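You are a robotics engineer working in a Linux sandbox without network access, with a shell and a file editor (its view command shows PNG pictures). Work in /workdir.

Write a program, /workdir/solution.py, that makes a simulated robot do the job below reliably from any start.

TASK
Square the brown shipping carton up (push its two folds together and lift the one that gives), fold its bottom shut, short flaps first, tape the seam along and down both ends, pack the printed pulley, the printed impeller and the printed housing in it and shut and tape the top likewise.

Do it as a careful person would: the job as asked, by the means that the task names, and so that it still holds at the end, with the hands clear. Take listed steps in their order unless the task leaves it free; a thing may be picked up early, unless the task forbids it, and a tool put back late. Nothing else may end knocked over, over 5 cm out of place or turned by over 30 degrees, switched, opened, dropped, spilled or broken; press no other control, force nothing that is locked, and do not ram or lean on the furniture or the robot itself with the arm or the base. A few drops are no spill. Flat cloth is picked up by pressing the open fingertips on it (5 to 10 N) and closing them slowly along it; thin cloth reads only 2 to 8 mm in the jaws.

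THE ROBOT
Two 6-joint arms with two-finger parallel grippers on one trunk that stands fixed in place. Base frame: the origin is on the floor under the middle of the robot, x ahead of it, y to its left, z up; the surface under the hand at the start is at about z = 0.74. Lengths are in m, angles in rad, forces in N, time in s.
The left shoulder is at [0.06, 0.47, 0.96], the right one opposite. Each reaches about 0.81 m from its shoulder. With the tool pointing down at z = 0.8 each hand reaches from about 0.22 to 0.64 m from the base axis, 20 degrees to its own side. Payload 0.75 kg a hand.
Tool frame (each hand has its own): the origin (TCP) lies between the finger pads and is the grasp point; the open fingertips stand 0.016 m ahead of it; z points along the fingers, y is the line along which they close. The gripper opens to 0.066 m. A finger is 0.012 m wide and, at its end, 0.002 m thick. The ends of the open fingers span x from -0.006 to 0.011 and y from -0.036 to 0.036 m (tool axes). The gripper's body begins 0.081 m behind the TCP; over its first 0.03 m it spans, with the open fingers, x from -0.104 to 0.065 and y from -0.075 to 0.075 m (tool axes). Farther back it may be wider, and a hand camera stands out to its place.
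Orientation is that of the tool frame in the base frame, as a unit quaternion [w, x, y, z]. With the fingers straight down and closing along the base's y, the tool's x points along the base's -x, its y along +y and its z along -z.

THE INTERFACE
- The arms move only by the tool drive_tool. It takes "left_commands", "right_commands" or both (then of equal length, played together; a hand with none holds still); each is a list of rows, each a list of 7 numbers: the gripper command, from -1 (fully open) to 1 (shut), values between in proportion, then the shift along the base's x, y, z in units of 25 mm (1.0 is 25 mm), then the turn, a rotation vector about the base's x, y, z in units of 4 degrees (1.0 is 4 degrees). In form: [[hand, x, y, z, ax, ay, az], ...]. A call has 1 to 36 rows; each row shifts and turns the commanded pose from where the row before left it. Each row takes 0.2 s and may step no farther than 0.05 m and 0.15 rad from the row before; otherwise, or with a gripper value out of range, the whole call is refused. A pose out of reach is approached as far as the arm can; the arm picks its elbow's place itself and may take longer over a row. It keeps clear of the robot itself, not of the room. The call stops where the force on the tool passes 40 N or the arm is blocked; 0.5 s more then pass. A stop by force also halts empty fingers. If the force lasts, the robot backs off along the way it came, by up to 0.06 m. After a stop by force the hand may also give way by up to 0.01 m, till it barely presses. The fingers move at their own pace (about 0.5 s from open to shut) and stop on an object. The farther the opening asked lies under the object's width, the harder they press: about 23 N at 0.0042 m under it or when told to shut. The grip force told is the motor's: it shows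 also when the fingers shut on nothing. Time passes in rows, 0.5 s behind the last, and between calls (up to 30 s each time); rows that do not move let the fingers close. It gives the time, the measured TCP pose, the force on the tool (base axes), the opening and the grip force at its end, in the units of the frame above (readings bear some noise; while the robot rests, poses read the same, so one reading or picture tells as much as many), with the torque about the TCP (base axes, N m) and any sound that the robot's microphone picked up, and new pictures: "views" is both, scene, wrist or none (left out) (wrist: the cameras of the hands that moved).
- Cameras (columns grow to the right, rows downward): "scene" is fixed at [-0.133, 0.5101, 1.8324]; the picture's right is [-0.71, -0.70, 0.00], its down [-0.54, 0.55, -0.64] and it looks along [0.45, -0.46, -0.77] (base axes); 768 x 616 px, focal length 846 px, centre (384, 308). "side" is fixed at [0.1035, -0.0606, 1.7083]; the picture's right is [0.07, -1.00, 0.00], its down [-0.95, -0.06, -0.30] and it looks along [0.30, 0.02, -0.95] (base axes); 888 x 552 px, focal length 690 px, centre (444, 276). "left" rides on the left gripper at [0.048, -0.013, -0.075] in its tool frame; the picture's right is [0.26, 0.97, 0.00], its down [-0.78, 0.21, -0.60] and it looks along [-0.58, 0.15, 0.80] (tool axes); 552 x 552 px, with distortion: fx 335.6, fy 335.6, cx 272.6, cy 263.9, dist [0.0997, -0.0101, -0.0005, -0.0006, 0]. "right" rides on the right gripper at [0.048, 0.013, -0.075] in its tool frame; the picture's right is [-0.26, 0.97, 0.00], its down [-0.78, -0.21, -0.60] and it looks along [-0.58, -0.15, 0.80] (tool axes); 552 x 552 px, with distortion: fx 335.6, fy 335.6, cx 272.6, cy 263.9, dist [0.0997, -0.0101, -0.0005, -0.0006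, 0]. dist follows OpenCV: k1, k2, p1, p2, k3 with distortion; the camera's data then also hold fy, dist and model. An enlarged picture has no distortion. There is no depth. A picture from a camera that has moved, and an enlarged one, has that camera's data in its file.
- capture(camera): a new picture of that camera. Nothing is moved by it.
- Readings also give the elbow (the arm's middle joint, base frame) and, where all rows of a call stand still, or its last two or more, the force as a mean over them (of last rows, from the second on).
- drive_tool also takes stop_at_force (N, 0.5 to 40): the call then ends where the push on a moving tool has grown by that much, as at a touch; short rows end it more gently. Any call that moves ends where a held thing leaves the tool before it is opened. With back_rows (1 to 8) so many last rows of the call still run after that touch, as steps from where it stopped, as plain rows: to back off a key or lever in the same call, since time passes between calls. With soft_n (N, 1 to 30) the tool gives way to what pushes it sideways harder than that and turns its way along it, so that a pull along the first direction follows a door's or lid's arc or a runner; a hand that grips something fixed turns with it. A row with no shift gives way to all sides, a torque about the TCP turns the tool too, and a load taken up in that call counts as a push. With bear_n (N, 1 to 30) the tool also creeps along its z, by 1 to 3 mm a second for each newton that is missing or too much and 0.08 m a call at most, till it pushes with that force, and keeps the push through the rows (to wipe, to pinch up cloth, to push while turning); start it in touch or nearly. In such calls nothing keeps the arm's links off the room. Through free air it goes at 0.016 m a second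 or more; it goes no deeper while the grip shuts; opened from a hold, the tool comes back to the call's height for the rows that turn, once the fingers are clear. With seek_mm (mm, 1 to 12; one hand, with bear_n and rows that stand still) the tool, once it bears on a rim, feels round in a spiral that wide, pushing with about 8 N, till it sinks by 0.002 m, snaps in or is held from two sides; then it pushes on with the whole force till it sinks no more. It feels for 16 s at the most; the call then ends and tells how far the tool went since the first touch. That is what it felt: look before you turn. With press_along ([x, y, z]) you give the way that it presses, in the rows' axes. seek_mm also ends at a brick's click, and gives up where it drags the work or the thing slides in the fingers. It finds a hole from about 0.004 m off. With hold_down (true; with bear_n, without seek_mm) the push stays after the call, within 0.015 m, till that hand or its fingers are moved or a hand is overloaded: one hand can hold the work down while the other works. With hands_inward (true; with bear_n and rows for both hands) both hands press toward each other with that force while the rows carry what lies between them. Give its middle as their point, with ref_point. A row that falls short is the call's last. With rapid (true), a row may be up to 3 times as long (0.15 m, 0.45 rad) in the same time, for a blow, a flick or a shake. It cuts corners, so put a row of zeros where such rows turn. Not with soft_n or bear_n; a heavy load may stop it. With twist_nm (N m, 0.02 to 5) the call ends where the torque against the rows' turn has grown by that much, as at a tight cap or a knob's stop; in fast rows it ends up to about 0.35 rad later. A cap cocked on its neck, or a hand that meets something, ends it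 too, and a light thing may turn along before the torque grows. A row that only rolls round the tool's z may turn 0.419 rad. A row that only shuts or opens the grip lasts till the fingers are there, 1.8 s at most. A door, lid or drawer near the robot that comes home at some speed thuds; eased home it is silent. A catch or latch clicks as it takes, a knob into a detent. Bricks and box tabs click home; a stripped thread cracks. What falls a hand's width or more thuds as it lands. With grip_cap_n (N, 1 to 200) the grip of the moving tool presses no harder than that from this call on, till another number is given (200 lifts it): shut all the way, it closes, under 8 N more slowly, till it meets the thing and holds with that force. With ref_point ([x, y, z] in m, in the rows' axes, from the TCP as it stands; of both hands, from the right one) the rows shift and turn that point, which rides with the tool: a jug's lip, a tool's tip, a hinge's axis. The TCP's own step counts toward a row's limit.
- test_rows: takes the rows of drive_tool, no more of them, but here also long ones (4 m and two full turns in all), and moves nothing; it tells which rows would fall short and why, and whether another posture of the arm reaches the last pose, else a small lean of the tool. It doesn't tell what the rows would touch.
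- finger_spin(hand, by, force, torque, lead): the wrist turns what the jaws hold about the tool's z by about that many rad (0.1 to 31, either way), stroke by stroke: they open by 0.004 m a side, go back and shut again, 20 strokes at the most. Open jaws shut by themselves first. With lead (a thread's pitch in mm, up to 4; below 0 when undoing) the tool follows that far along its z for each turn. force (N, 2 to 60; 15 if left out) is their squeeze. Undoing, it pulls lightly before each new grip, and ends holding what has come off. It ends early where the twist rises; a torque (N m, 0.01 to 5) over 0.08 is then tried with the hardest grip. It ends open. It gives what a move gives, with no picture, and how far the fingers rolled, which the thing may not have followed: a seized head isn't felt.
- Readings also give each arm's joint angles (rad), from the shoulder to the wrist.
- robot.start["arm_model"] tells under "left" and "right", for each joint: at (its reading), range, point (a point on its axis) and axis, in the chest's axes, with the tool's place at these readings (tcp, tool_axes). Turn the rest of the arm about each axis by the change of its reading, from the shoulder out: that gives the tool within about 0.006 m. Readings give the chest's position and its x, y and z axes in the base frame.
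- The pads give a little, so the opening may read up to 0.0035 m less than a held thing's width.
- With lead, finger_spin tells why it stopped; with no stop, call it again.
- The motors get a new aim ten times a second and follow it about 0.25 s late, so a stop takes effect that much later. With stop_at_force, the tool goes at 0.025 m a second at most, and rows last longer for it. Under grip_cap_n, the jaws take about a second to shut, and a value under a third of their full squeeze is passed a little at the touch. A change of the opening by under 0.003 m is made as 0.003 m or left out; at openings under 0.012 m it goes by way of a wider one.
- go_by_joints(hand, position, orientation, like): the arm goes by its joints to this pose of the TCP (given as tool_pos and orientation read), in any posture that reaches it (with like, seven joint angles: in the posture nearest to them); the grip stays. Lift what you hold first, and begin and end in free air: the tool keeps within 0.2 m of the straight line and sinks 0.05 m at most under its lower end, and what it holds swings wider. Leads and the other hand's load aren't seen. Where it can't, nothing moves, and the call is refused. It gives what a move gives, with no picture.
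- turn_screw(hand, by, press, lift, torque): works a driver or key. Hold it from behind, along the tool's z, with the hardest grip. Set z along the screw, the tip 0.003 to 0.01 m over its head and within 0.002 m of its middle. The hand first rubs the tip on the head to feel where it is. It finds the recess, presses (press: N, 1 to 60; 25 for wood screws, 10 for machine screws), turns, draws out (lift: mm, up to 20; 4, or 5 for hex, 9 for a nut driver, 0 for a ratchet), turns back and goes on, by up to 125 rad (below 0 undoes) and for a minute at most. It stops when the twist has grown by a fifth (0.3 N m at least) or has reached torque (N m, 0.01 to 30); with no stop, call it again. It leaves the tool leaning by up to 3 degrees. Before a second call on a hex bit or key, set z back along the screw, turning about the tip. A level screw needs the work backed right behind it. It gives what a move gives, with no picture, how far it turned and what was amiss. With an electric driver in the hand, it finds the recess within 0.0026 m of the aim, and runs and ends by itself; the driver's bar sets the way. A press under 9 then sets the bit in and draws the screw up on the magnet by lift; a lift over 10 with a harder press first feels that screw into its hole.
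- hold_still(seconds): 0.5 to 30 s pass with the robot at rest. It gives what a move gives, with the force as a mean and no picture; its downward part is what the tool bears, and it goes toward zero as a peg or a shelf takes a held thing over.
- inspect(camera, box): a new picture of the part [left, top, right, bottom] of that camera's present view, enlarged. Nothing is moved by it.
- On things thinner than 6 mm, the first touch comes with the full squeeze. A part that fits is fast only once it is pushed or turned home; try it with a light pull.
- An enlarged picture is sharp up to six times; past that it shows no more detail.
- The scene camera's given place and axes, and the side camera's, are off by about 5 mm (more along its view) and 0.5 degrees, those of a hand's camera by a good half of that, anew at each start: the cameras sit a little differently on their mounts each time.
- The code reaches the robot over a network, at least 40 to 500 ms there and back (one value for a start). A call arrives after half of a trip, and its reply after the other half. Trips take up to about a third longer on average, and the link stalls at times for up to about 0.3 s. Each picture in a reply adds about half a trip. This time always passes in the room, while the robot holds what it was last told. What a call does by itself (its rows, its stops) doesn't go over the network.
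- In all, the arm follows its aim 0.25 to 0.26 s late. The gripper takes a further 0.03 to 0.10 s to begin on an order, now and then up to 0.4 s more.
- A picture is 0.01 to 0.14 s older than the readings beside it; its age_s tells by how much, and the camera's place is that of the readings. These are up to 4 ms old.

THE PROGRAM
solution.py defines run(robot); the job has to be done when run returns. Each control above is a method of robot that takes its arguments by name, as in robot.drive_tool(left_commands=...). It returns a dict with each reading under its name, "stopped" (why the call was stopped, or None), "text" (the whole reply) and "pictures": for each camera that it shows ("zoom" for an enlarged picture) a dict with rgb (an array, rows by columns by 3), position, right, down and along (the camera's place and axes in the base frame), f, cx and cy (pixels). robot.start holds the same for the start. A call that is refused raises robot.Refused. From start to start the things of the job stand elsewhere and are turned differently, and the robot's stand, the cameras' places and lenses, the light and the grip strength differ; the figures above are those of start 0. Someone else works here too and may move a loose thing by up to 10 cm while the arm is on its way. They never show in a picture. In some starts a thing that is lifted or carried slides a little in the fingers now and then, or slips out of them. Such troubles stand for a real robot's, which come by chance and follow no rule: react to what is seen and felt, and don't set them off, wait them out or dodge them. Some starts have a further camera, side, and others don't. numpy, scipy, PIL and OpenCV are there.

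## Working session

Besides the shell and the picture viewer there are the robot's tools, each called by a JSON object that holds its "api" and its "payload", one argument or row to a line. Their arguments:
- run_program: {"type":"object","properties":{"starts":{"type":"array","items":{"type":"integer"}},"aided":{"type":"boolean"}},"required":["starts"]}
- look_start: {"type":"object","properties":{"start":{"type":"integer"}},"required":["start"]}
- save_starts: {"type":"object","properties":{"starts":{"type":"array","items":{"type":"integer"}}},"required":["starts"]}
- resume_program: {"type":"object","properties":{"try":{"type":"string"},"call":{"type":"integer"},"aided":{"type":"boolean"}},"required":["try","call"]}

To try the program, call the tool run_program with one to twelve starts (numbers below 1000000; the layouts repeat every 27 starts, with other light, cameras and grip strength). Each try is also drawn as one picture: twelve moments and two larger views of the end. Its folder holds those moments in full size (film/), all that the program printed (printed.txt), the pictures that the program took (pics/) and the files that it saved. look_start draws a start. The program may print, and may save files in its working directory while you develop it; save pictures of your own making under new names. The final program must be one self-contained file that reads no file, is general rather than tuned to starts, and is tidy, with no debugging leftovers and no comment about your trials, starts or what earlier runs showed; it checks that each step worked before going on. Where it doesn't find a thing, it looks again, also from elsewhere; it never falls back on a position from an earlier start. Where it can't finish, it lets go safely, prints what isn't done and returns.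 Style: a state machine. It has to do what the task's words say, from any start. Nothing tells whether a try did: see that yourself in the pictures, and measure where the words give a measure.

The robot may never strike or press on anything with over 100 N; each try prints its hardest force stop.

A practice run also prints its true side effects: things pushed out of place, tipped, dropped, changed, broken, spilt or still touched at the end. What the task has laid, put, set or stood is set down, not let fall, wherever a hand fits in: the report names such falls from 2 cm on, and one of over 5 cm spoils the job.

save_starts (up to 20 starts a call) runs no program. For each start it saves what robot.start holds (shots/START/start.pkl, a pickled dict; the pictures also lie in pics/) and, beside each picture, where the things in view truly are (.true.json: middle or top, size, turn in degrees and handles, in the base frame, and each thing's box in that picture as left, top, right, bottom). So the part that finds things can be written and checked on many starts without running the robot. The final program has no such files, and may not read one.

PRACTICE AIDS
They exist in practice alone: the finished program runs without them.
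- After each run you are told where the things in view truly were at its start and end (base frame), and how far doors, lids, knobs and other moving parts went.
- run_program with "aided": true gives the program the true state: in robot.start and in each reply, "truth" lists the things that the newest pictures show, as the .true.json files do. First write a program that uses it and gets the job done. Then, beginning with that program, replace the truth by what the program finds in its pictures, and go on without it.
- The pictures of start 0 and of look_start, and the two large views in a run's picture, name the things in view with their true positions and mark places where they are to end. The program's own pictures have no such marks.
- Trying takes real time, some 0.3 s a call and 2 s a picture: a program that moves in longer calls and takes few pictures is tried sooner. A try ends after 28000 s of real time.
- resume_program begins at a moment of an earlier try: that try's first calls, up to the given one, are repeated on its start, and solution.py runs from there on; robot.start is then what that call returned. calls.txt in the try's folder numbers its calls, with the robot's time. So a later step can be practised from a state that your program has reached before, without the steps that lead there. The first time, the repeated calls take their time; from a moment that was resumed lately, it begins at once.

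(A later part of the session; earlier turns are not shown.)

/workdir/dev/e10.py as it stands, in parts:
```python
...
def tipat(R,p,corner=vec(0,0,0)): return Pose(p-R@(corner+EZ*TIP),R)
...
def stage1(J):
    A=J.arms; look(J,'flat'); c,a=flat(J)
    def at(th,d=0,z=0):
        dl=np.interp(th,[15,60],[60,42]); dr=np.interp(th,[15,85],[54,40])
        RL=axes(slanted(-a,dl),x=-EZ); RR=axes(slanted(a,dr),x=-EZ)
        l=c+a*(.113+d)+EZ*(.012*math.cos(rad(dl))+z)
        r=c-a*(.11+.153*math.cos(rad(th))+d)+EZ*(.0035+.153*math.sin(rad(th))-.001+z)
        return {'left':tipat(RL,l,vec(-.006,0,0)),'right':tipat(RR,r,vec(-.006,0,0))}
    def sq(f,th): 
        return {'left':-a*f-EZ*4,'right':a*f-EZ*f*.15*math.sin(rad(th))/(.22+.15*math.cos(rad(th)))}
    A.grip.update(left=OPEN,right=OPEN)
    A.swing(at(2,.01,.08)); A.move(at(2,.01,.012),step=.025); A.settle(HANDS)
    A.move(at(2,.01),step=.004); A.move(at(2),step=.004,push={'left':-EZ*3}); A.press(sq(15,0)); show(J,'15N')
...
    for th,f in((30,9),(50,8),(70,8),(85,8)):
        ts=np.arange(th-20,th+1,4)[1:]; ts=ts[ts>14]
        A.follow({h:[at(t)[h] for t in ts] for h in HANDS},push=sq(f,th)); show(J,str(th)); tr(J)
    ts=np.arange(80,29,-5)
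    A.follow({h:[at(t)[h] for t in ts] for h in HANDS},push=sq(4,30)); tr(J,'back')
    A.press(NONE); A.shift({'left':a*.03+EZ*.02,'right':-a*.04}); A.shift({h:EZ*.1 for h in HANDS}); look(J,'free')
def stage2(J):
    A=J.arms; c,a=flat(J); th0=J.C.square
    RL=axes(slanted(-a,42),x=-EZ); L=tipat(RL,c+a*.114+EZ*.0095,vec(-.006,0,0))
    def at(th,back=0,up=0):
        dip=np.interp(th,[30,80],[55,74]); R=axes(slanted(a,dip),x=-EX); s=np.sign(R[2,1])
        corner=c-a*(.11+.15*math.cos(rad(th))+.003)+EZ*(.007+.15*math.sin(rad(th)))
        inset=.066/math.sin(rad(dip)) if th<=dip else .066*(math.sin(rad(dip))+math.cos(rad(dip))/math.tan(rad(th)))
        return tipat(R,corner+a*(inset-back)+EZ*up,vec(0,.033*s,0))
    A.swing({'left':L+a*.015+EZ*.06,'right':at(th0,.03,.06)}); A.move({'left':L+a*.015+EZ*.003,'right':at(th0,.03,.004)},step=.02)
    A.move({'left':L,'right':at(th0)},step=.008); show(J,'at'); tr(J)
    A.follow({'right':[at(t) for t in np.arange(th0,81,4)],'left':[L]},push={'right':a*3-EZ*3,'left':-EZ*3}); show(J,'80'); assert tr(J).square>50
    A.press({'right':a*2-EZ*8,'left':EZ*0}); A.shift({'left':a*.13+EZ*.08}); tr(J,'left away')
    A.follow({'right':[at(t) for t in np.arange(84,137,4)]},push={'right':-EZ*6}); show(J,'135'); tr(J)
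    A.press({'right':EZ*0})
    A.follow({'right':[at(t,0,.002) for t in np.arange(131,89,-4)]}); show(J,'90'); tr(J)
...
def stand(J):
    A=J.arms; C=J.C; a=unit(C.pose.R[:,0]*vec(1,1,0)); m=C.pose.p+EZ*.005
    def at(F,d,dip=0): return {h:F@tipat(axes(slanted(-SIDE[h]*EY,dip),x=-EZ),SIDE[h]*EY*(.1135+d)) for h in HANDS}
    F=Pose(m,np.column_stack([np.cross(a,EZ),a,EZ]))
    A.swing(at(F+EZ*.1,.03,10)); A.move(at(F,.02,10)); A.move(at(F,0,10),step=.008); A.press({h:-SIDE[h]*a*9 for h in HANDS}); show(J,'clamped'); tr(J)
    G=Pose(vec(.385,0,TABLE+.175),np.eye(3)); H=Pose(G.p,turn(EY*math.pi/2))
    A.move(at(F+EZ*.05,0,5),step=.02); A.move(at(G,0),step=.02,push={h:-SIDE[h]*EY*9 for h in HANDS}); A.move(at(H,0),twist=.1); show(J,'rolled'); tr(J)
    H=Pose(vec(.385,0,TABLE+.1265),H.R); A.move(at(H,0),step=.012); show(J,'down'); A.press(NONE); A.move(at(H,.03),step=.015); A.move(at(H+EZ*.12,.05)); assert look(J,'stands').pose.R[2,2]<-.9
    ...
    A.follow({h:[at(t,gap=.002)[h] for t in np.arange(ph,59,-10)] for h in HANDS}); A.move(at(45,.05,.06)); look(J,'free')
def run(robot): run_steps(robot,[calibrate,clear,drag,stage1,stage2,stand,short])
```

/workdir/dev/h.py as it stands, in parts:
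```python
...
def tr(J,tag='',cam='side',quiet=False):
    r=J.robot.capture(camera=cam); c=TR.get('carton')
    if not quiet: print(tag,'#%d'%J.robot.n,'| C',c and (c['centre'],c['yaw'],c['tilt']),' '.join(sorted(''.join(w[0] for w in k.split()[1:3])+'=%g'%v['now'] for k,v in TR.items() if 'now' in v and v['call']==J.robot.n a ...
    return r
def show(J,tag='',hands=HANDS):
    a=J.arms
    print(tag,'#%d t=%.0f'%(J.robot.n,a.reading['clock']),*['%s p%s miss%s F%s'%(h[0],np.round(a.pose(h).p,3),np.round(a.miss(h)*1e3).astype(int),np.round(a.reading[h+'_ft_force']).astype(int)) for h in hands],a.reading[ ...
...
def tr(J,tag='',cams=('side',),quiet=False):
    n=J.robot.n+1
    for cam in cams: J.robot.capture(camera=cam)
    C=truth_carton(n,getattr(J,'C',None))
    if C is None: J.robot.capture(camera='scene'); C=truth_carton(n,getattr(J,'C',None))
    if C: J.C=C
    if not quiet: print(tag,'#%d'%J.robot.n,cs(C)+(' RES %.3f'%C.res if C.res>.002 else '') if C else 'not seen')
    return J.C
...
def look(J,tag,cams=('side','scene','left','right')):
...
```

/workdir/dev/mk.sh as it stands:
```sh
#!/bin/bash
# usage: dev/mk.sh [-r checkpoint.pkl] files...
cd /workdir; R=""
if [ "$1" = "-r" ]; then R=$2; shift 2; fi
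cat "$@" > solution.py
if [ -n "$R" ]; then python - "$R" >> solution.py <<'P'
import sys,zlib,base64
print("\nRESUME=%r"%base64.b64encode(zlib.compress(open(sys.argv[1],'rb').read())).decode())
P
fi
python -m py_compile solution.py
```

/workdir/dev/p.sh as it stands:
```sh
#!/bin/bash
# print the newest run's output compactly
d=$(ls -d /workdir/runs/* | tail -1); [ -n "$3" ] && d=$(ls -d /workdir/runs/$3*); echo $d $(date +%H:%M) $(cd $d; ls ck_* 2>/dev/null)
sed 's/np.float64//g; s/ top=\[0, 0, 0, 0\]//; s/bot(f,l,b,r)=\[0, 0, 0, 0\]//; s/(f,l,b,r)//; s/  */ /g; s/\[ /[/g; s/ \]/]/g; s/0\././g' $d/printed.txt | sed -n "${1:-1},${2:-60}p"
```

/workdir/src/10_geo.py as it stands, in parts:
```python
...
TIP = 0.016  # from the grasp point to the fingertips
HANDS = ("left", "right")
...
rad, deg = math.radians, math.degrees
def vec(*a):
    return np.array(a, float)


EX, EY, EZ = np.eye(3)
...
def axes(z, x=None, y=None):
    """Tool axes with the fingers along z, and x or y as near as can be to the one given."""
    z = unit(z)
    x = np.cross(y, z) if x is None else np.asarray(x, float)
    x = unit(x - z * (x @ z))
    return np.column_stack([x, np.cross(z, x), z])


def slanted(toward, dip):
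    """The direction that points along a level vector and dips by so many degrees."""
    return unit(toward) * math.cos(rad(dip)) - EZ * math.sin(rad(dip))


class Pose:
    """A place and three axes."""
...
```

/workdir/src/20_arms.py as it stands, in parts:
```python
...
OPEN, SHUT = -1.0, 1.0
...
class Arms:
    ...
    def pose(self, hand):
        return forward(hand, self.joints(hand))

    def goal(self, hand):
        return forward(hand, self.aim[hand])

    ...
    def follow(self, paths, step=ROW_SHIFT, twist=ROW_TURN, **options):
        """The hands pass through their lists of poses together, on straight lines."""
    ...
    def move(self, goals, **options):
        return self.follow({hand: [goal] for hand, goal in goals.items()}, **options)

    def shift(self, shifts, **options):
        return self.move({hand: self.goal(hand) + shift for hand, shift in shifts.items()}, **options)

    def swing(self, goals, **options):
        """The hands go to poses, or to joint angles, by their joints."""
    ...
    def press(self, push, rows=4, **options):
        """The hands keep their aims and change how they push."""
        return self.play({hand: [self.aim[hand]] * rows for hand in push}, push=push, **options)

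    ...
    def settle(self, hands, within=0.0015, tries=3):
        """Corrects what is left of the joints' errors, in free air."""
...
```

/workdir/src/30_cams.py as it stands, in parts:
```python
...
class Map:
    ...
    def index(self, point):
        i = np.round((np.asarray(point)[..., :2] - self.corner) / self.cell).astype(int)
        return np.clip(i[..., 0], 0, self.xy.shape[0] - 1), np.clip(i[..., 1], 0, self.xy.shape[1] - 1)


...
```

{"api": "resume_program", "payload": {
  "try": "016_start15",
  "call": 9,
  "aided": true
}}

```text
start 15: the program ran to its end; ended at 90 s after 40 calls; force stops 0; side effects: order carton left is still touched; picture: runs/022_start15/film.png
truly, at the start (base frame, m): brown shipping carton middle [0.37, -0.095, 0.742], turned -90.0 degrees; printed pulley middle [0.282, 0.121, 0.755], turned -2.0 degrees; brown shipping carton inside top [0.325, -0.095, 0.818], turned -90.0 degrees; printed impeller middle [0.585, 0.117, 0.754], turned 124.0 degrees; printed housing middle [0.429, 0.256, 0.757], turned -140.0 degrees; brown shipping carton left wall middle [0.37, -0.06, 0.748], turned to 2.0 degrees (shut 90.0, open 0.0); brown shipping carton left bottom flap middle [0.285, -0.06, 0.748], turned to 0.0 degrees (shut 90.0, open 0.0); brown shipping carton front bottom flap middle [0.281, -0.095, 0.742], turned to 0.0 degrees (shut 90.0, open 0.0); brown shipping carton back wall middle [0.37, -0.245, 0.751], turned to 178.0 degrees (shut 90.0, open 0.0); brown shipping carton back bottom flap middle [0.281, -0.245, 0.751], turned to 0.0 degrees (shut 90.0, open 0.0); brown shipping carton left top flap middle [0.455, -0.06, 0.748], turned to 0.0 degrees (shut 90.0, open 0.0); brown shipping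 carton front top flap middle [0.459, -0.095, 0.742], turned to 0.0 degrees (shut 90.0, open 0.0); brown shipping carton right wall middle [0.37, -0.28, 0.744], turned to 2.0 degrees (shut 90.0, open 0.0); brown shipping carton back top flap middle [0.459, -0.245, 0.751], turned to 0.0 degrees (shut 90.0, open 0.0); brown shipping carton right bottom flap middle [0.285, -0.28, 0.744], turned to -0.0 degrees (shut 90.0, open 0.0); brown shipping carton right top flap middle [0.455, -0.28, 0.744], turned to -0.0 degrees (shut 90.0, open 0.0)
truly, at the end (base frame, m): brown shipping carton middle [0.38, 0.011, 0.742], turned -88.0 degrees; printed pulley middle [0.31, 0.425, 0.755], turned 56.0 degrees; brown shipping carton inside top [0.336, 0.01, 0.818], turned -88.0 degrees; printed impeller middle [0.585, 0.117, 0.754], turned 124.0 degrees; printed housing middle [0.429, 0.256, 0.757], turned -140.0 degrees; brown shipping carton right wall middle [0.387, -0.174, 0.744], turned to 2.0 degrees (shut 90.0, open 0.0); brown shipping carton left wall middle [0.379, 0.046, 0.748], turned to 2.0 degrees (shut 90.0, open 0.0); brown shipping carton back wall middle [0.386, -0.138, 0.751], turned to 178.0 degrees (shut 90.0, open 0.0); brown shipping carton right bottom flap middle [0.303, -0.177, 0.744], turned to 0.0 degrees (shut 90.0, open 0.0); brown shipping carton back bottom flap middle [0.297, -0.142, 0.751], turned to 0.0 degrees (shut 90.0, open 0.0); brown shipping carton left bottom flap middle [0.294, 0.043, 0.748], turned to 0.0 degrees (shut 90.0, open 0.0); brown shipping carton right top flap middle [0.472, -0.17, 0.744], turned to -0.0 degrees (shut 90.0, open 0.0); brown shipping carton left top flap middle [0.464, 0.05, 0.748], turned to 0.0 degrees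 (shut 90.0, open 0.0); brown shipping carton back top flap middle [0.475, -0.135, 0.751], turned to 0.0 degrees (shut 90.0, open 0.0); brown shipping carton front bottom flap middle [0.291, 0.008, 0.742], turned to 0.2 degrees (shut 90.0, open 0.0); brown shipping carton front top flap middle [0.469, 0.015, 0.742], turned to 0.1 degrees (shut 90.0, open 0.0)
truly, parts that move: brown shipping carton left wall turns from 90 (shut) to 0 (open) degrees: 2 at the start, 2 to 2 on the way, 2 at the end; brown shipping carton left bottom flap turns from 90 (shut) to 0 (open) degrees: 0 at the start, 0 to 0 on the way, 0 at the end; brown shipping carton front bottom flap turns from 90 (shut) to 0 (open) degrees: 0 at the start, 0 to 0.2 on the way, 0.2 at the end; brown shipping carton back wall turns from 90 (shut) to 0 (open) degrees: 178 at the start, 178 to 178 on the way, 178 at the end; brown shipping carton back bottom flap turns from 90 (shut) to 0 (open) degrees: 0 at the start, 0 to 0 on the way, 0 at the end; brown shipping carton left top flap turns from 90 (shut) to 0 (open) degrees: 0 at the start, 0 to 0 on the way, 0 at the end; brown shipping carton front top flap turns from 90 (shut) to 0 (open) degrees: 0 at the start, 0 to 0.1 on the way, 0.1 at the end; brown shipping carton right wall turns from 90 (shut) to 0 (open) degrees: 2 at the start, 2 to 2 on the way, 2 at the end
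start #16 C[ 0.37  -0.17   0.746] x[-0.  1.  0.] z[1. 0. 0.] sq=2 bot(f,l,b,r)=[0, 0, 0, 0] top=[0, 0, 0, 0]
at #22 t=46 l p[0.282 0.121 0.762] miss[0 0 0] F[ 2 -1  4] 
gap 0.0497
flat #39 C[ 0.392 -0.041  0.746] x[0.04 1.   0.  ] z[ 1.   -0.04  0.  ] sq=2 bot(f,l,b,r)=[0, 0, 0, 0] top=[0, 0, 0, 0]
15N #47 t=88 l p[0.4   0.155 0.759] miss[ 0 -4  3] F[-7 21 10] r p[ 0.385 -0.234  0.76 ] miss[ 0 10  2] F[ -4 -15   5] 
14 #48 t=90 l p[0.378 0.126 0.762] miss[-22 -33   6] F[-4  4  3] r p[ 0.373 -0.211  0.797] miss[-13  28   8] F[ 4  0 -6] 
 #49 C[ 0.383 -0.064  0.746] x[-0.04  1.    0.  ] z[1.   0.04 0.  ] sq=2 bot(f,l,b,r)=[0, 0, 0, 0] top=[0, 0, 0, 0]
Traceback (most recent call last):
  File "solution.py", line 594, in run_steps
    s(J); ck(J,s.__name__)
    ~^^^
  File "solution.py", line 673, in stage1
    A.move(at(14),step=.006); show(J,'14'); assert tr(J).square>8
                                                   ^^^^^^^^^^^^^^
AssertionError
```

```bash
cd /workdir; dev/p.sh 1 32
```

```text
/workdir/runs/022_start15 16:37 ck_028_clear.pkl ck_034_drag.pkl
start #16 C[.37 -.17 .746] x[-. 1. .] z[1. . .] sq=2 
at #22 t=46 l p[.282 .121 .762] miss[0 0 0] F[2 -1 4] 
gap .0497
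flat #39 C[.392 -.041 .746] x[.04 1. .] z[1. -.04 .] sq=2 
15N #47 t=88 l p[.4 .155 .759] miss[0 -4 3] F[-7 21 10] r p[.385 -.234 .76] miss[0 10 2] F[-4 -15 5] 
14 #48 t=90 l p[.378 .126 .762] miss[-22 -33 6] F[-4 4 3] r p[.373 -.211 .797] miss[-13 28 8] F[4 0 -6] 
 #49 C[.383 -.064 .746] x[-.04 1. .] z[1. .04 .] sq=2 
Traceback (most recent call last):
 File "solution.py", line 594, in run_steps
 s(J); ck(J,s.__name__)
 ~^^^
 File "solution.py", line 673, in stage1
 A.move(at(14),step=.006); show(J,'14'); assert tr(J).square>8
 ^^^^^^^^^^^^^^
AssertionError
```

```bash
cd /workdir; python - <<'E'
s=open('/workdir/dev/e10.py').read()
a=s.index("    def at(th,d=0,z=0):"); b=s.index("    for th,f in((30,9)")
s=s[:a]+'''    def at(th,d=0,z=0):
        dr=np.interp(th,[15,85],[53,40])
        RL=axes(slanted(-a,48),x=-EX); RR=axes(slanted(a,dr),x=-EZ)
        l=c+a*(.1135+d)+EZ*(.0013+z)
        r=c-a*(.11+.153*math.cos(rad(th))+d)+EZ*(.0018+.153*math.sin(rad(th))+z)
        return {'left':tipat(RL,l),'right':tipat(RR,r,vec(-.006,0,0))}
    def sq(f,th): 
        return {'left':-a*f-EZ*4,'right':a*f-EZ*(f*.15*math.sin(rad(th))/(.22+.15*math.cos(rad(th))) if th else 6)}
    A.grip.update(left=SHUT,right=OPEN)
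    A.swing(at(2,.01,.08)); A.move(at(2,.01,.012),step=.025); A.settle(HANDS)
    A.move(at(2,.01),step=.004); A.move(at(2),step=.004,push={'left':-EZ*3,'right':-EZ*3}); A.press(sq(16,0)); show(J,'16N')
    A.move(at(14),step=.006,push=sq(16,14)); show(J,'14'); assert tr(J).square>8
'''+s[b:]
s=s.replace("RL=axes(slanted(-a,42),x=-EZ); L=tipat(RL,c+a*.114+EZ*.0095,vec(-.006,0,0))","RL=axes(slanted(-a,48),x=-EX); L=tipat(RL,c+a*.1135+EZ*.0013)")
open('/workdir/dev/e10.py','w').write(s)
E
dev/mk.sh -r runs/022_start15/ck_034_drag.pkl src/*.py dev/h.py dev/e10.py
```

```text
(no output)
```

{"api": "resume_program", "payload": {
  "try": "022_start15",
  "call": 34,
  "aided": true
}}

```text
start 15: the program ran to its end; ended at 139 s after 53 calls; force stops 1, the hardest at 41 N; side effects: none; picture: runs/023_start15/film.png
truly, at the start (base frame, m): brown shipping carton middle [0.37, -0.095, 0.742], turned -90.0 degrees; printed pulley middle [0.282, 0.121, 0.755], turned -2.0 degrees; brown shipping carton inside top [0.325, -0.095, 0.818], turned -90.0 degrees; printed impeller middle [0.585, 0.117, 0.754], turned 124.0 degrees; printed housing middle [0.429, 0.256, 0.757], turned -140.0 degrees; brown shipping carton left wall middle [0.37, -0.06, 0.748], turned to 2.0 degrees (shut 90.0, open 0.0); brown shipping carton left bottom flap middle [0.285, -0.06, 0.748], turned to 0.0 degrees (shut 90.0, open 0.0); brown shipping carton front bottom flap middle [0.281, -0.095, 0.742], turned to 0.0 degrees (shut 90.0, open 0.0); brown shipping carton back wall middle [0.37, -0.245, 0.751], turned to 178.0 degrees (shut 90.0, open 0.0); brown shipping carton back bottom flap middle [0.281, -0.245, 0.751], turned to 0.0 degrees (shut 90.0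, open 0.0); brown shipping carton left top flap middle [0.455, -0.06, 0.748], turned to 0.0 degrees (shut 90.0, open 0.0); brown shipping carton front top flap middle [0.459, -0.095, 0.742], turned to 0.0 degrees (shut 90.0, open 0.0); brown shipping carton right wall middle [0.37, -0.28, 0.744], turned to 2.0 degrees (shut 90.0, open 0.0); brown shipping carton back top flap middle [0.459, -0.245, 0.751], turned to 0.0 degrees (shut 90.0, open 0.0); brown shipping carton right bottom flap middle [0.285, -0.28, 0.744], turned to -0.0 degrees (shut 90.0, open 0.0); brown shipping carton right top flap middle [0.455, -0.28, 0.744], turned to -0.0 degrees (shut 90.0, open 0.0)
truly, at the end (base frame, m): brown shipping carton middle [0.403, 0.152, 0.742], turned -92.0 degrees; printed pulley middle [0.31, 0.425, 0.755], turned 56.0 degrees; brown shipping carton inside top [0.359, 0.154, 0.818], turned -92.0 degrees; printed impeller middle [0.585, 0.117, 0.754], turned 124.0 degrees; printed housing middle [0.453, 0.292, 0.757], turned -170.0 degrees; brown shipping carton left bottom flap middle [0.321, 0.204, 0.787], turned to 0.0 degrees (shut 90.0, open 0.0); brown shipping carton left wall middle [0.405, 0.2, 0.787], turned to 33.3 degrees (shut 90.0, open 0.0); brown shipping carton left top flap middle [0.49, 0.196, 0.787], turned to 0.0 degrees (shut 90.0, open 0.0); brown shipping carton front bottom flap middle [0.315, 0.156, 0.742], turned to 1.1 degrees (shut 90.0, open 0.0); red scrap tray middle [0.49, 0.38, 0.754], turned -90.0 degrees; blue tape gun middle [0.424, -0.485, 0.769], turned 8.0 degrees; brown shipping carton back bottom flap middle [0.309, 0.03, 0.828], turned to 0.0 degrees (shut 90.0, open 0.0); brown shipping carton back wall middle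 [0.398, 0.027, 0.828], turned to 146.7 degrees (shut 90.0, open 0.0); thumb nut middle [0.424, 0.587, 0.834], turned -90.0 degrees; brown shipping carton front top flap middle [0.492, 0.148, 0.742], turned to 0.6 degrees (shut 90.0, open 0.0); brown shipping carton right wall middle [0.396, -0.022, 0.783], turned to 33.3 degrees (shut 90.0, open 0.0)
truly, parts that move: brown shipping carton left wall turns from 90 (shut) to 0 (open) degrees: 2 at the start, 2 to 91.7 on the way, 33.3 at the end; brown shipping carton left bottom flap turns from 90 (shut) to 0 (open) degrees: 0 at the start, 0 to 0 on the way, 0 at the end; brown shipping carton front bottom flap turns from 90 (shut) to 0 (open) degrees: 0 at the start, 0 to 1.1 on the way, 1.1 at the end; brown shipping carton back wall turns from 90 (shut) to 0 (open) degrees: 178 at the start, 88.3 to 178 on the way, 146.7 at the end; brown shipping carton back bottom flap turns from 90 (shut) to 0 (open) degrees: 0 at the start, 0 to 0 on the way, 0 at the end; brown shipping carton left top flap turns from 90 (shut) to 0 (open) degrees: 0 at the start, 0 to 0 on the way, 0 at the end; brown shipping carton front top flap turns from 90 (shut) to 0 (open) degrees: 0 at the start, 0 to 0.7 on the way, 0.6 at the end; brown shipping carton right wall turns from 90 (shut) to 0 (open) degrees: 2 at the start, 2 to 91.7 on the way, 33.3 at the end
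388 -0.185  0.871] miss[1 5 5] F[ 0 -8 -2] 
 #52 C[ 0.393 -0.013  0.804] x[0.04 1.   0.  ] z[ 1.   -0.04  0.  ] sq=53 bot(f,l,b,r)=[0, 0, 0, 0] top=[0, 0, 0, 0]
70 #53 t=96 l p[0.395 0.15  0.752] miss[-5 -8 -1] F[-3  9  6] r p[ 0.387 -0.137  0.895] miss[-2  8  3] F[-4 -8  6] 
 #54 C[0.393 0.012 0.817] x[0.05 1.   0.01] z[ 1.   -0.05 -0.  ] sq=75 bot(f,l,b,r)=[0, 0, 0, 0] top=[0, 0, 0, 0]
85 #55 t=98 l p[0.395 0.15  0.753] miss[-4 -8 -1] F[-3  8  6] r p[ 0.387 -0.096  0.903] miss[-3 10  3] F[-4 -6  4] 
 #56 C[0.392 0.032 0.82 ] x[0.06 1.   0.01] z[ 1.   -0.06  0.  ] sq=92 bot(f,l,b,r)=[0, 0, 0, 0] top=[0, 0, 0, 0]
back #58 C[ 0.396 -0.033  0.787] x[0.01 1.   0.  ] z[ 1.   -0.01  0.  ] sq=36 bot(f,l,b,r)=[0, 0, 0, 0] top=[0, 0, 0, 0]
free #66 C[ 0.396 -0.035  0.785] x[0.01 1.   0.  ] z[ 1.   -0.01 -0.  ] sq=34 bot(f,l,b,r)=[0, 0, 0, 0] top=[0, 0, 0, 0]
at #69 t=116 l p[0.399 0.154 0.753] miss[2 2 0] F[-8  8  8] r p[ 0.398 -0.168  0.824] miss[ 3 -1 -2] F[-7 -5  2] 
 #70 C[ 0.396 -0.033  0.785] x[0. 1. 0.] z[ 1. -0. -0.] sq=34 bot(f,l,b,r)=[0, 0, 0, 0] top=[0, 0, 0, 0]
80 #71 t=119 l p[0.4   0.153 0.753] miss[4 2 0] F[-6  8 12] r p[ 0.408 -0.093  0.919] miss[12 -8 20] F[-12 -26  18] 
 #72 C[0.402 0.009 0.838] x[-0.03  0.97 -0.22] z[ 1.    0.02 -0.02] sq=54 bot(f,l,b,r)=[0, 0, 0, 0] top=[1, 0, 0, 0]
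left away #75 C[0.39  0.042 0.824] x[-0.03  0.97 -0.24] z[ 1.    0.03 -0.  ] sq=33 bot(f,l,b,r)=[0, 0, 0, 0] top=[1, 0, 0, 0]
135 #76 t=126 l p[0.397 0.282 0.833] miss[0 1 0] F[0 0 0] r p[0.414 0.016 0.91 ] miss[0 0 0] F[3 3 5] stopped in row 14 (right hand): the force on the tool passed its limit at 41 N (the readings are from after the stop); the commanded pose is now the measured one
 #77 C[0.408 0.123 0.831] x[-0.03  0.98 -0.17] z[ 1.    0.03 -0.  ] sq=56 bot(f,l,b,r)=[0, 0, 0, 0] top=[1, 0, 0, 0]
90 #79 t=131 l p[0.397 0.282 0.833] miss[0 1 0] F[ 0  1 -1] r p[ 0.397 -0.049  0.916] miss[ 1  7 11] F[ 9 11 -1] 
 #80 C[0.401 0.089 0.785] x[0.04 1.   0.  ] z[ 1.   -0.04  0.  ] sq=33 bot(f,l,b,r)=[1, 0, 0, 0] top=[1, 0, 0, 0]
free #87 C[0.401 0.089 0.785] x[0.04 1.   0.  ] z[ 1.   -0.04  0.  ] sq=33 bot(f,l,b,r)=[1, 0, 0, 0] top=[1, 0, 0, 0]
Traceback (most recent call last):
  File "solution.py", line 594, in run_steps
    s(J); ck(J,s.__name__)
    ~^^^
  File "solution.py", line 695, in stage2
    A.shift({'right':EZ*.06-a*.03},step=.015); assert look(J,'free').square>70
                                                      ^^^^^^^^^^^^^^^^^^^^^^^^
AssertionError
```

```bash
cd /workdir; dev/p.sh 1 32
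```

```text
/workdir/runs/023_start15 16:40 ck_066_stage1.pkl
flat #39 C[.392 -.041 .746] x[.04 1. .] z[1. -.04 .] sq=2 
16N #46 t=88 l p[.395 .15 .753] miss[-5 -7 -1] F[-1 17 3] r p[.388 -.242 .756] miss[3 2 0] F[-1 -19 8] 
14 #47 t=90 l p[.395 .15 .753] miss[-5 -8 0] F[-2 17 1] r p[.386 -.237 .79] miss[1 2 2] F[7 -16 -5] 
 #48 C[.393 -.04 .763] x[.04 1. .] z[1. -.04 -.] sq=15 
30 #49 t=92 l p[.395 .15 .753] miss[-5 -8 0] F[-8 12 4] r p[.387 -.22 .831] miss[1 4 4] F[-2 -10 -3] 
 #50 C[.394 -.031 .783] x[.04 1. .] z[1. -.04 .] sq=32 
50 #51 t=94 l p[.395 .15 .752] miss[-5 -8 -1] F[-2 8 6] r p[.388 -.185 .871] miss[1 5 5] F[0 -8 -2] 
 #52 C[.393 -.013 .804] x[.04 1. .] z[1. -.04 .] sq=53 
70 #53 t=96 l p[.395 .15 .752] miss[-5 -8 -1] F[-3 9 6] r p[.387 -.137 .895] miss[-2 8 3] F[-4 -8 6] 
 #54 C[.393 .012 .817] x[.05 1. .01] z[1. -.05 -.] sq=75 
85 #55 t=98 l p[.395 .15 .753] miss[-4 -8 -1] F[-3 8 6] r p[.387 -.096 .903] miss[-3 10 3] F[-4 -6 4] 
 #56 C[.392 .032 .82] x[.06 1. .01] z[1. -.06 .] sq=92 
back #58 C[.396 -.033 .787] x[.01 1. .] z[1. -.01 .] sq=36 
free #66 C[.396 -.035 .785] x[.01 1. .] z[1. -.01 -.] sq=34 
at #69 t=116 l p[.399 .154 .753] miss[2 2 0] F[-8 8 8] r p[.398 -.168 .824] miss[3 -1 -2] F[-7 -5 2] 
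 #70 C[.396 -.033 .785] x[. 1. .] z[1. -. -.] sq=34 
80 #71 t=119 l p[.4 .153 .753] miss[4 2 0] F[-6 8 12] r p[.408 -.093 .919] miss[12 -8 20] F[-12 -26 18] 
 #72 C[.402 .009 .838] x[-.03 .97 -.22] z[1. .02 -.02] sq=54 top=[1, 0, 0, 0]
left away #75 C[.39 .042 .824] x[-.03 .97 -.24] z[1. .03 -.] sq=33 top=[1, 0, 0, 0]
135 #76 t=126 l p[.397 .282 .833] miss[0 1 0] F[0 0 0] r p[.414 .016 .91] miss[0 0 0] F[3 3 5] stopped in row 14 (right hand): the force on the tool passed its limit at 41 N (the readings are from after the stop); the commanded pose is now the measured one
 #77 C[.408 .123 .831] x[-.03 .98 -.17] z[1. .03 -.] sq=56 top=[1, 0, 0, 0]
90 #79 t=131 l p[.397 .282 .833] miss[0 1 0] F[0 1 -1] r p[.397 -.049 .916] miss[1 7 11] F[9 11 -1] 
 #80 C[.401 .089 .785] x[.04 1. .] z[1. -.04 .] sq=33 bot=[1, 0, 0, 0] top=[1, 0, 0, 0]
free #87 C[.401 .089 .785] x[.04 1. .] z[1. -.04 .] sq=33 bot=[1, 0, 0, 0] top=[1, 0, 0, 0]
Traceback (most recent call last):
 File "solution.py", line 594, in run_steps
 s(J); ck(J,s.__name__)
 ~^^^
 File "solution.py", line 695, in stage2
 A.shift({'right':EZ*.06-a*.03},step=.015); assert look(J,'free').square>70
 ^^^^^^^^^^^^^^^^^^^^^^^^
AssertionError
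```

```bash
cd /workdir
python - <<'E'
s=open('/workdir/dev/e10.py').read()
a=s.index("    for th,f in((30,9)"); b=s.index("def stand(J)")
s=s[:a]+'''    A.follow({h:[at(t)[h] for t in np.arange(18,31,4)] for h in HANDS},push=sq(9,30))
    A.follow({h:[at(t)[h] for t in np.arange(35,86,5)] for h in HANDS},push=sq(6,85)); show(J,'85'); tr(J)
    A.press({'right':a*3-EZ*7,'left':EZ*0}); show(J,'hold')
    R=axes(slanted(-a,62),x=-EX); corner=A.pose('right')@vec(-.006,0,TIP); th0=deg(math.acos(np.clip(((c-corner)@a-.11)/.153,-1,1))); print('th0',th0)
    def top(th,up=0): return tipat(R,c+a*(.05-.15*math.cos(rad(th)))+EZ*(.008+.15*math.sin(rad(th))+up))
    L=A.goal('left'); A.follow({'left':[L+a*.04+EZ*.02,Pose(L.p+a*.05+EZ*.18,R),top(th0,.02)]}); tr(J,'left over')
    A.move({'left':top(th0)},step=.006); A.press({'left':-EZ*7}); show(J,'on top')
    A.press({'right':EZ*0}); A.shift({'right':-a*.04+EZ*.02},step=.015); tr(J,'right away')
    A.follow({'left':[top(t) for t in np.arange(th0,120,4)]},push={'left':-EZ*4}); show(J,'120'); tr(J)
    A.follow({'left':[top(t) for t in np.arange(120,141,4)]},push={'left':-EZ*2}); show(J,'140'); tr(J)
    A.press({'left':EZ*0})
    A.follow({'left':[top(t,.003) for t in np.arange(131,89,-4)]}); show(J,'90'); tr(J)
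    A.shift({'left':EZ*.05},step=.015); assert look(J,'free').square>70
'''+s[b:]
s=s.replace("stage1,stage2,","stage1,")
open('/workdir/dev/e10.py','w').write(s)
E
dev/mk.sh -r runs/022_start15/ck_034_drag.pkl src/*.py dev/h.py dev/e10.py
```

```text
(no output)
```

{"api": "resume_program", "payload": {
  "try": "022_start15",
  "call": 34,
  "aided": true
}}

```text
start 15: the program ran to its end; ended at 91 s after 15 calls; force stops 0; side effects: order housing is still touched; picture: runs/024_start15/film.png
truly, at the start (base frame, m): brown shipping carton middle [0.37, -0.095, 0.742], turned -90.0 degrees; printed pulley middle [0.282, 0.121, 0.755], turned -2.0 degrees; brown shipping carton inside top [0.325, -0.095, 0.818], turned -90.0 degrees; printed impeller middle [0.585, 0.117, 0.754], turned 124.0 degrees; printed housing middle [0.429, 0.256, 0.757], turned -140.0 degrees; brown shipping carton left wall middle [0.37, -0.06, 0.748], turned to 2.0 degrees (shut 90.0, open 0.0); brown shipping carton left bottom flap middle [0.285, -0.06, 0.748], turned to 0.0 degrees (shut 90.0, open 0.0); brown shipping carton front bottom flap middle [0.281, -0.095, 0.742], turned to 0.0 degrees (shut 90.0, open 0.0); brown shipping carton back wall middle [0.37, -0.245, 0.751], turned to 178.0 degrees (shut 90.0, open 0.0); brown shipping carton back bottom flap middle [0.281, -0.245, 0.751], turned to 0.0 degrees (shut 90.0, open 0.0); brown shipping carton left top flap middle [0.455, -0.06, 0.748], turned to 0.0 degrees (shut 90.0, open 0.0); brown shipping carton front top flap middle [0.459, -0.095, 0.742], turned to 0.0 degrees (shut 90.0, open 0.0); brown shipping carton right wall middle [0.37, -0.28, 0.744], turned to 2.0 degrees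 (shut 90.0, open 0.0); brown shipping carton back top flap middle [0.459, -0.245, 0.751], turned to 0.0 degrees (shut 90.0, open 0.0); brown shipping carton right bottom flap middle [0.285, -0.28, 0.744], turned to -0.0 degrees (shut 90.0, open 0.0); brown shipping carton right top flap middle [0.455, -0.28, 0.744], turned to -0.0 degrees (shut 90.0, open 0.0)
truly, at the end (base frame, m): brown shipping carton middle [0.39, 0.057, 0.742], turned -90.0 degrees; printed pulley middle [0.31, 0.425, 0.755], turned 56.0 degrees; brown shipping carton inside top [0.346, 0.057, 0.818], turned -90.0 degrees; printed impeller middle [0.585, 0.117, 0.754], turned 124.0 degrees; printed housing middle [0.433, 0.225, 0.757], turned -136.0 degrees; brown shipping carton left wall middle [0.39, 0.093, 0.748], turned to 2.0 degrees (shut 90.0, open 0.0); brown shipping carton left bottom flap middle [0.305, 0.092, 0.748], turned to -0.0 degrees (shut 90.0, open 0.0); brown shipping carton right wall middle [0.391, -0.128, 0.744], turned to 2.0 degrees (shut 90.0, open 0.0); brown shipping carton left top flap middle [0.475, 0.093, 0.748], turned to -0.0 degrees (shut 90.0, open 0.0); brown shipping carton front bottom flap middle [0.302, 0.057, 0.742], turned to 0.4 degrees (shut 90.0, open 0.0); brown shipping carton right bottom flap middle [0.306, -0.128, 0.745], turned to 0.2 degrees (shut 90.0, open 0.0); brown shipping carton back wall middle [0.391, -0.092, 0.751], turned to 178.0 degrees (shut 90.0, open 0.0); brown shipping carton front top flap middle [0.479, 0.058, 0.742], turned to 0.3 degrees (shut 90.0, open 0.0); brown shipping carton back bottom flap middle [0.302, -0.093, 0.751], turned to 0.0 degrees (shut 90.0, open 0.0); brown shipping carton right top flap middle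 [0.476, -0.127, 0.744], turned to -0.0 degrees (shut 90.0, open 0.0); brown shipping carton back top flap middle [0.48, -0.092, 0.751], turned to 0.0 degrees (shut 90.0, open 0.0)
truly, parts that move: brown shipping carton left wall turns from 90 (shut) to 0 (open) degrees: 2 at the start, 2 to 2 on the way, 2 at the end; brown shipping carton left bottom flap turns from 90 (shut) to 0 (open) degrees: 0 at the start, 0 to 0 on the way, -0 at the end; brown shipping carton front bottom flap turns from 90 (shut) to 0 (open) degrees: 0 at the start, 0 to 0.4 on the way, 0.4 at the end; brown shipping carton back wall turns from 90 (shut) to 0 (open) degrees: 178 at the start, 178 to 178 on the way, 178 at the end; brown shipping carton back bottom flap turns from 90 (shut) to 0 (open) degrees: 0 at the start, 0 to 0 on the way, 0 at the end; brown shipping carton left top flap turns from 90 (shut) to 0 (open) degrees: 0 at the start, 0 to 0 on the way, -0 at the end; brown shipping carton front top flap turns from 90 (shut) to 0 (open) degrees: 0 at the start, 0 to 0.3 on the way, 0.3 at the end; brown shipping carton right wall turns from 90 (shut) to 0 (open) degrees: 2 at the start, 2 to 2 on the way, 2 at the end
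flat #39 C[ 0.392 -0.041  0.746] x[0.04 1.   0.  ] z[ 1.   -0.04  0.  ] sq=2 bot(f,l,b,r)=[0, 0, 0, 0] top=[0, 0, 0, 0]
16N #47 t=89 l p[0.382 0.126 0.762] miss[-18 -32   9] F[-7  5  5] r p[ 0.374 -0.218  0.758] miss[-11  25   2] F[-5 -4  5] 
14 #48 t=91 l p[0.382 0.125 0.762] miss[-18 -33   9] F[-6  5  4] r p[ 0.372 -0.209  0.795] miss[-14  30   7] F[ 6  2 -6] 
 #49 C[ 0.391 -0.018  0.746] x[-0.  1. -0.] z[ 1.  0. -0.] sq=2 bot(f,l,b,r)=[0, 0, 0, 0] top=[0, 0, 0, 0]
Traceback (most recent call last):
  File "solution.py", line 594, in run_steps
    s(J); ck(J,s.__name__)
    ~^^^
  File "solution.py", line 673, in stage1
    A.move(at(14),step=.006,push=sq(16,14)); show(J,'14'); assert tr(J).square>8
                                                                  ^^^^^^^^^^^^^^
AssertionError
```

```bash
cd /workdir; dev/p.sh 5 26
```

```text
/workdir/runs/024_start15 16:42
Traceback (most recent call last):
 File "solution.py", line 594, in run_steps
 s(J); ck(J,s.__name__)
 ~^^^
 File "solution.py", line 673, in stage1
 A.move(at(14),step=.006,push=sq(16,14)); show(J,'14'); assert tr(J).square>8
 ^^^^^^^^^^^^^^
AssertionError
```

```bash
cd /workdir && ls && ls src dev runs | head -100
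```

```text
__pycache__
dev
mont.py
pics
runs
shots
solution.py
src
start0
summ.py
dev:
a1.py
a2.py
a3.py
a4.py
a5.py
a6.py
a7.py
a8.py
base.py
cam.py
dbg.py
e1.py
e10.py
e2.py
e3.py
e4.py
e5.py
e6.py
e7.py
e8.py
e9.py
h.py
kin.py
lib.py
mk.sh
p.sh
t.py

runs:
003_start0
004_start0
005_start15
006_start15
007_start15
008_start15
009_start15
010_start15
011_start15
012_start15
013_start15
013_start42
014_start15
016_start15
017_start15
018_start15
019_start15
020_start15
021_start15
022_start15
023_start15
024_start15

src:
10_geo.py
20_arms.py
30_cams.py
40_carton.py
```

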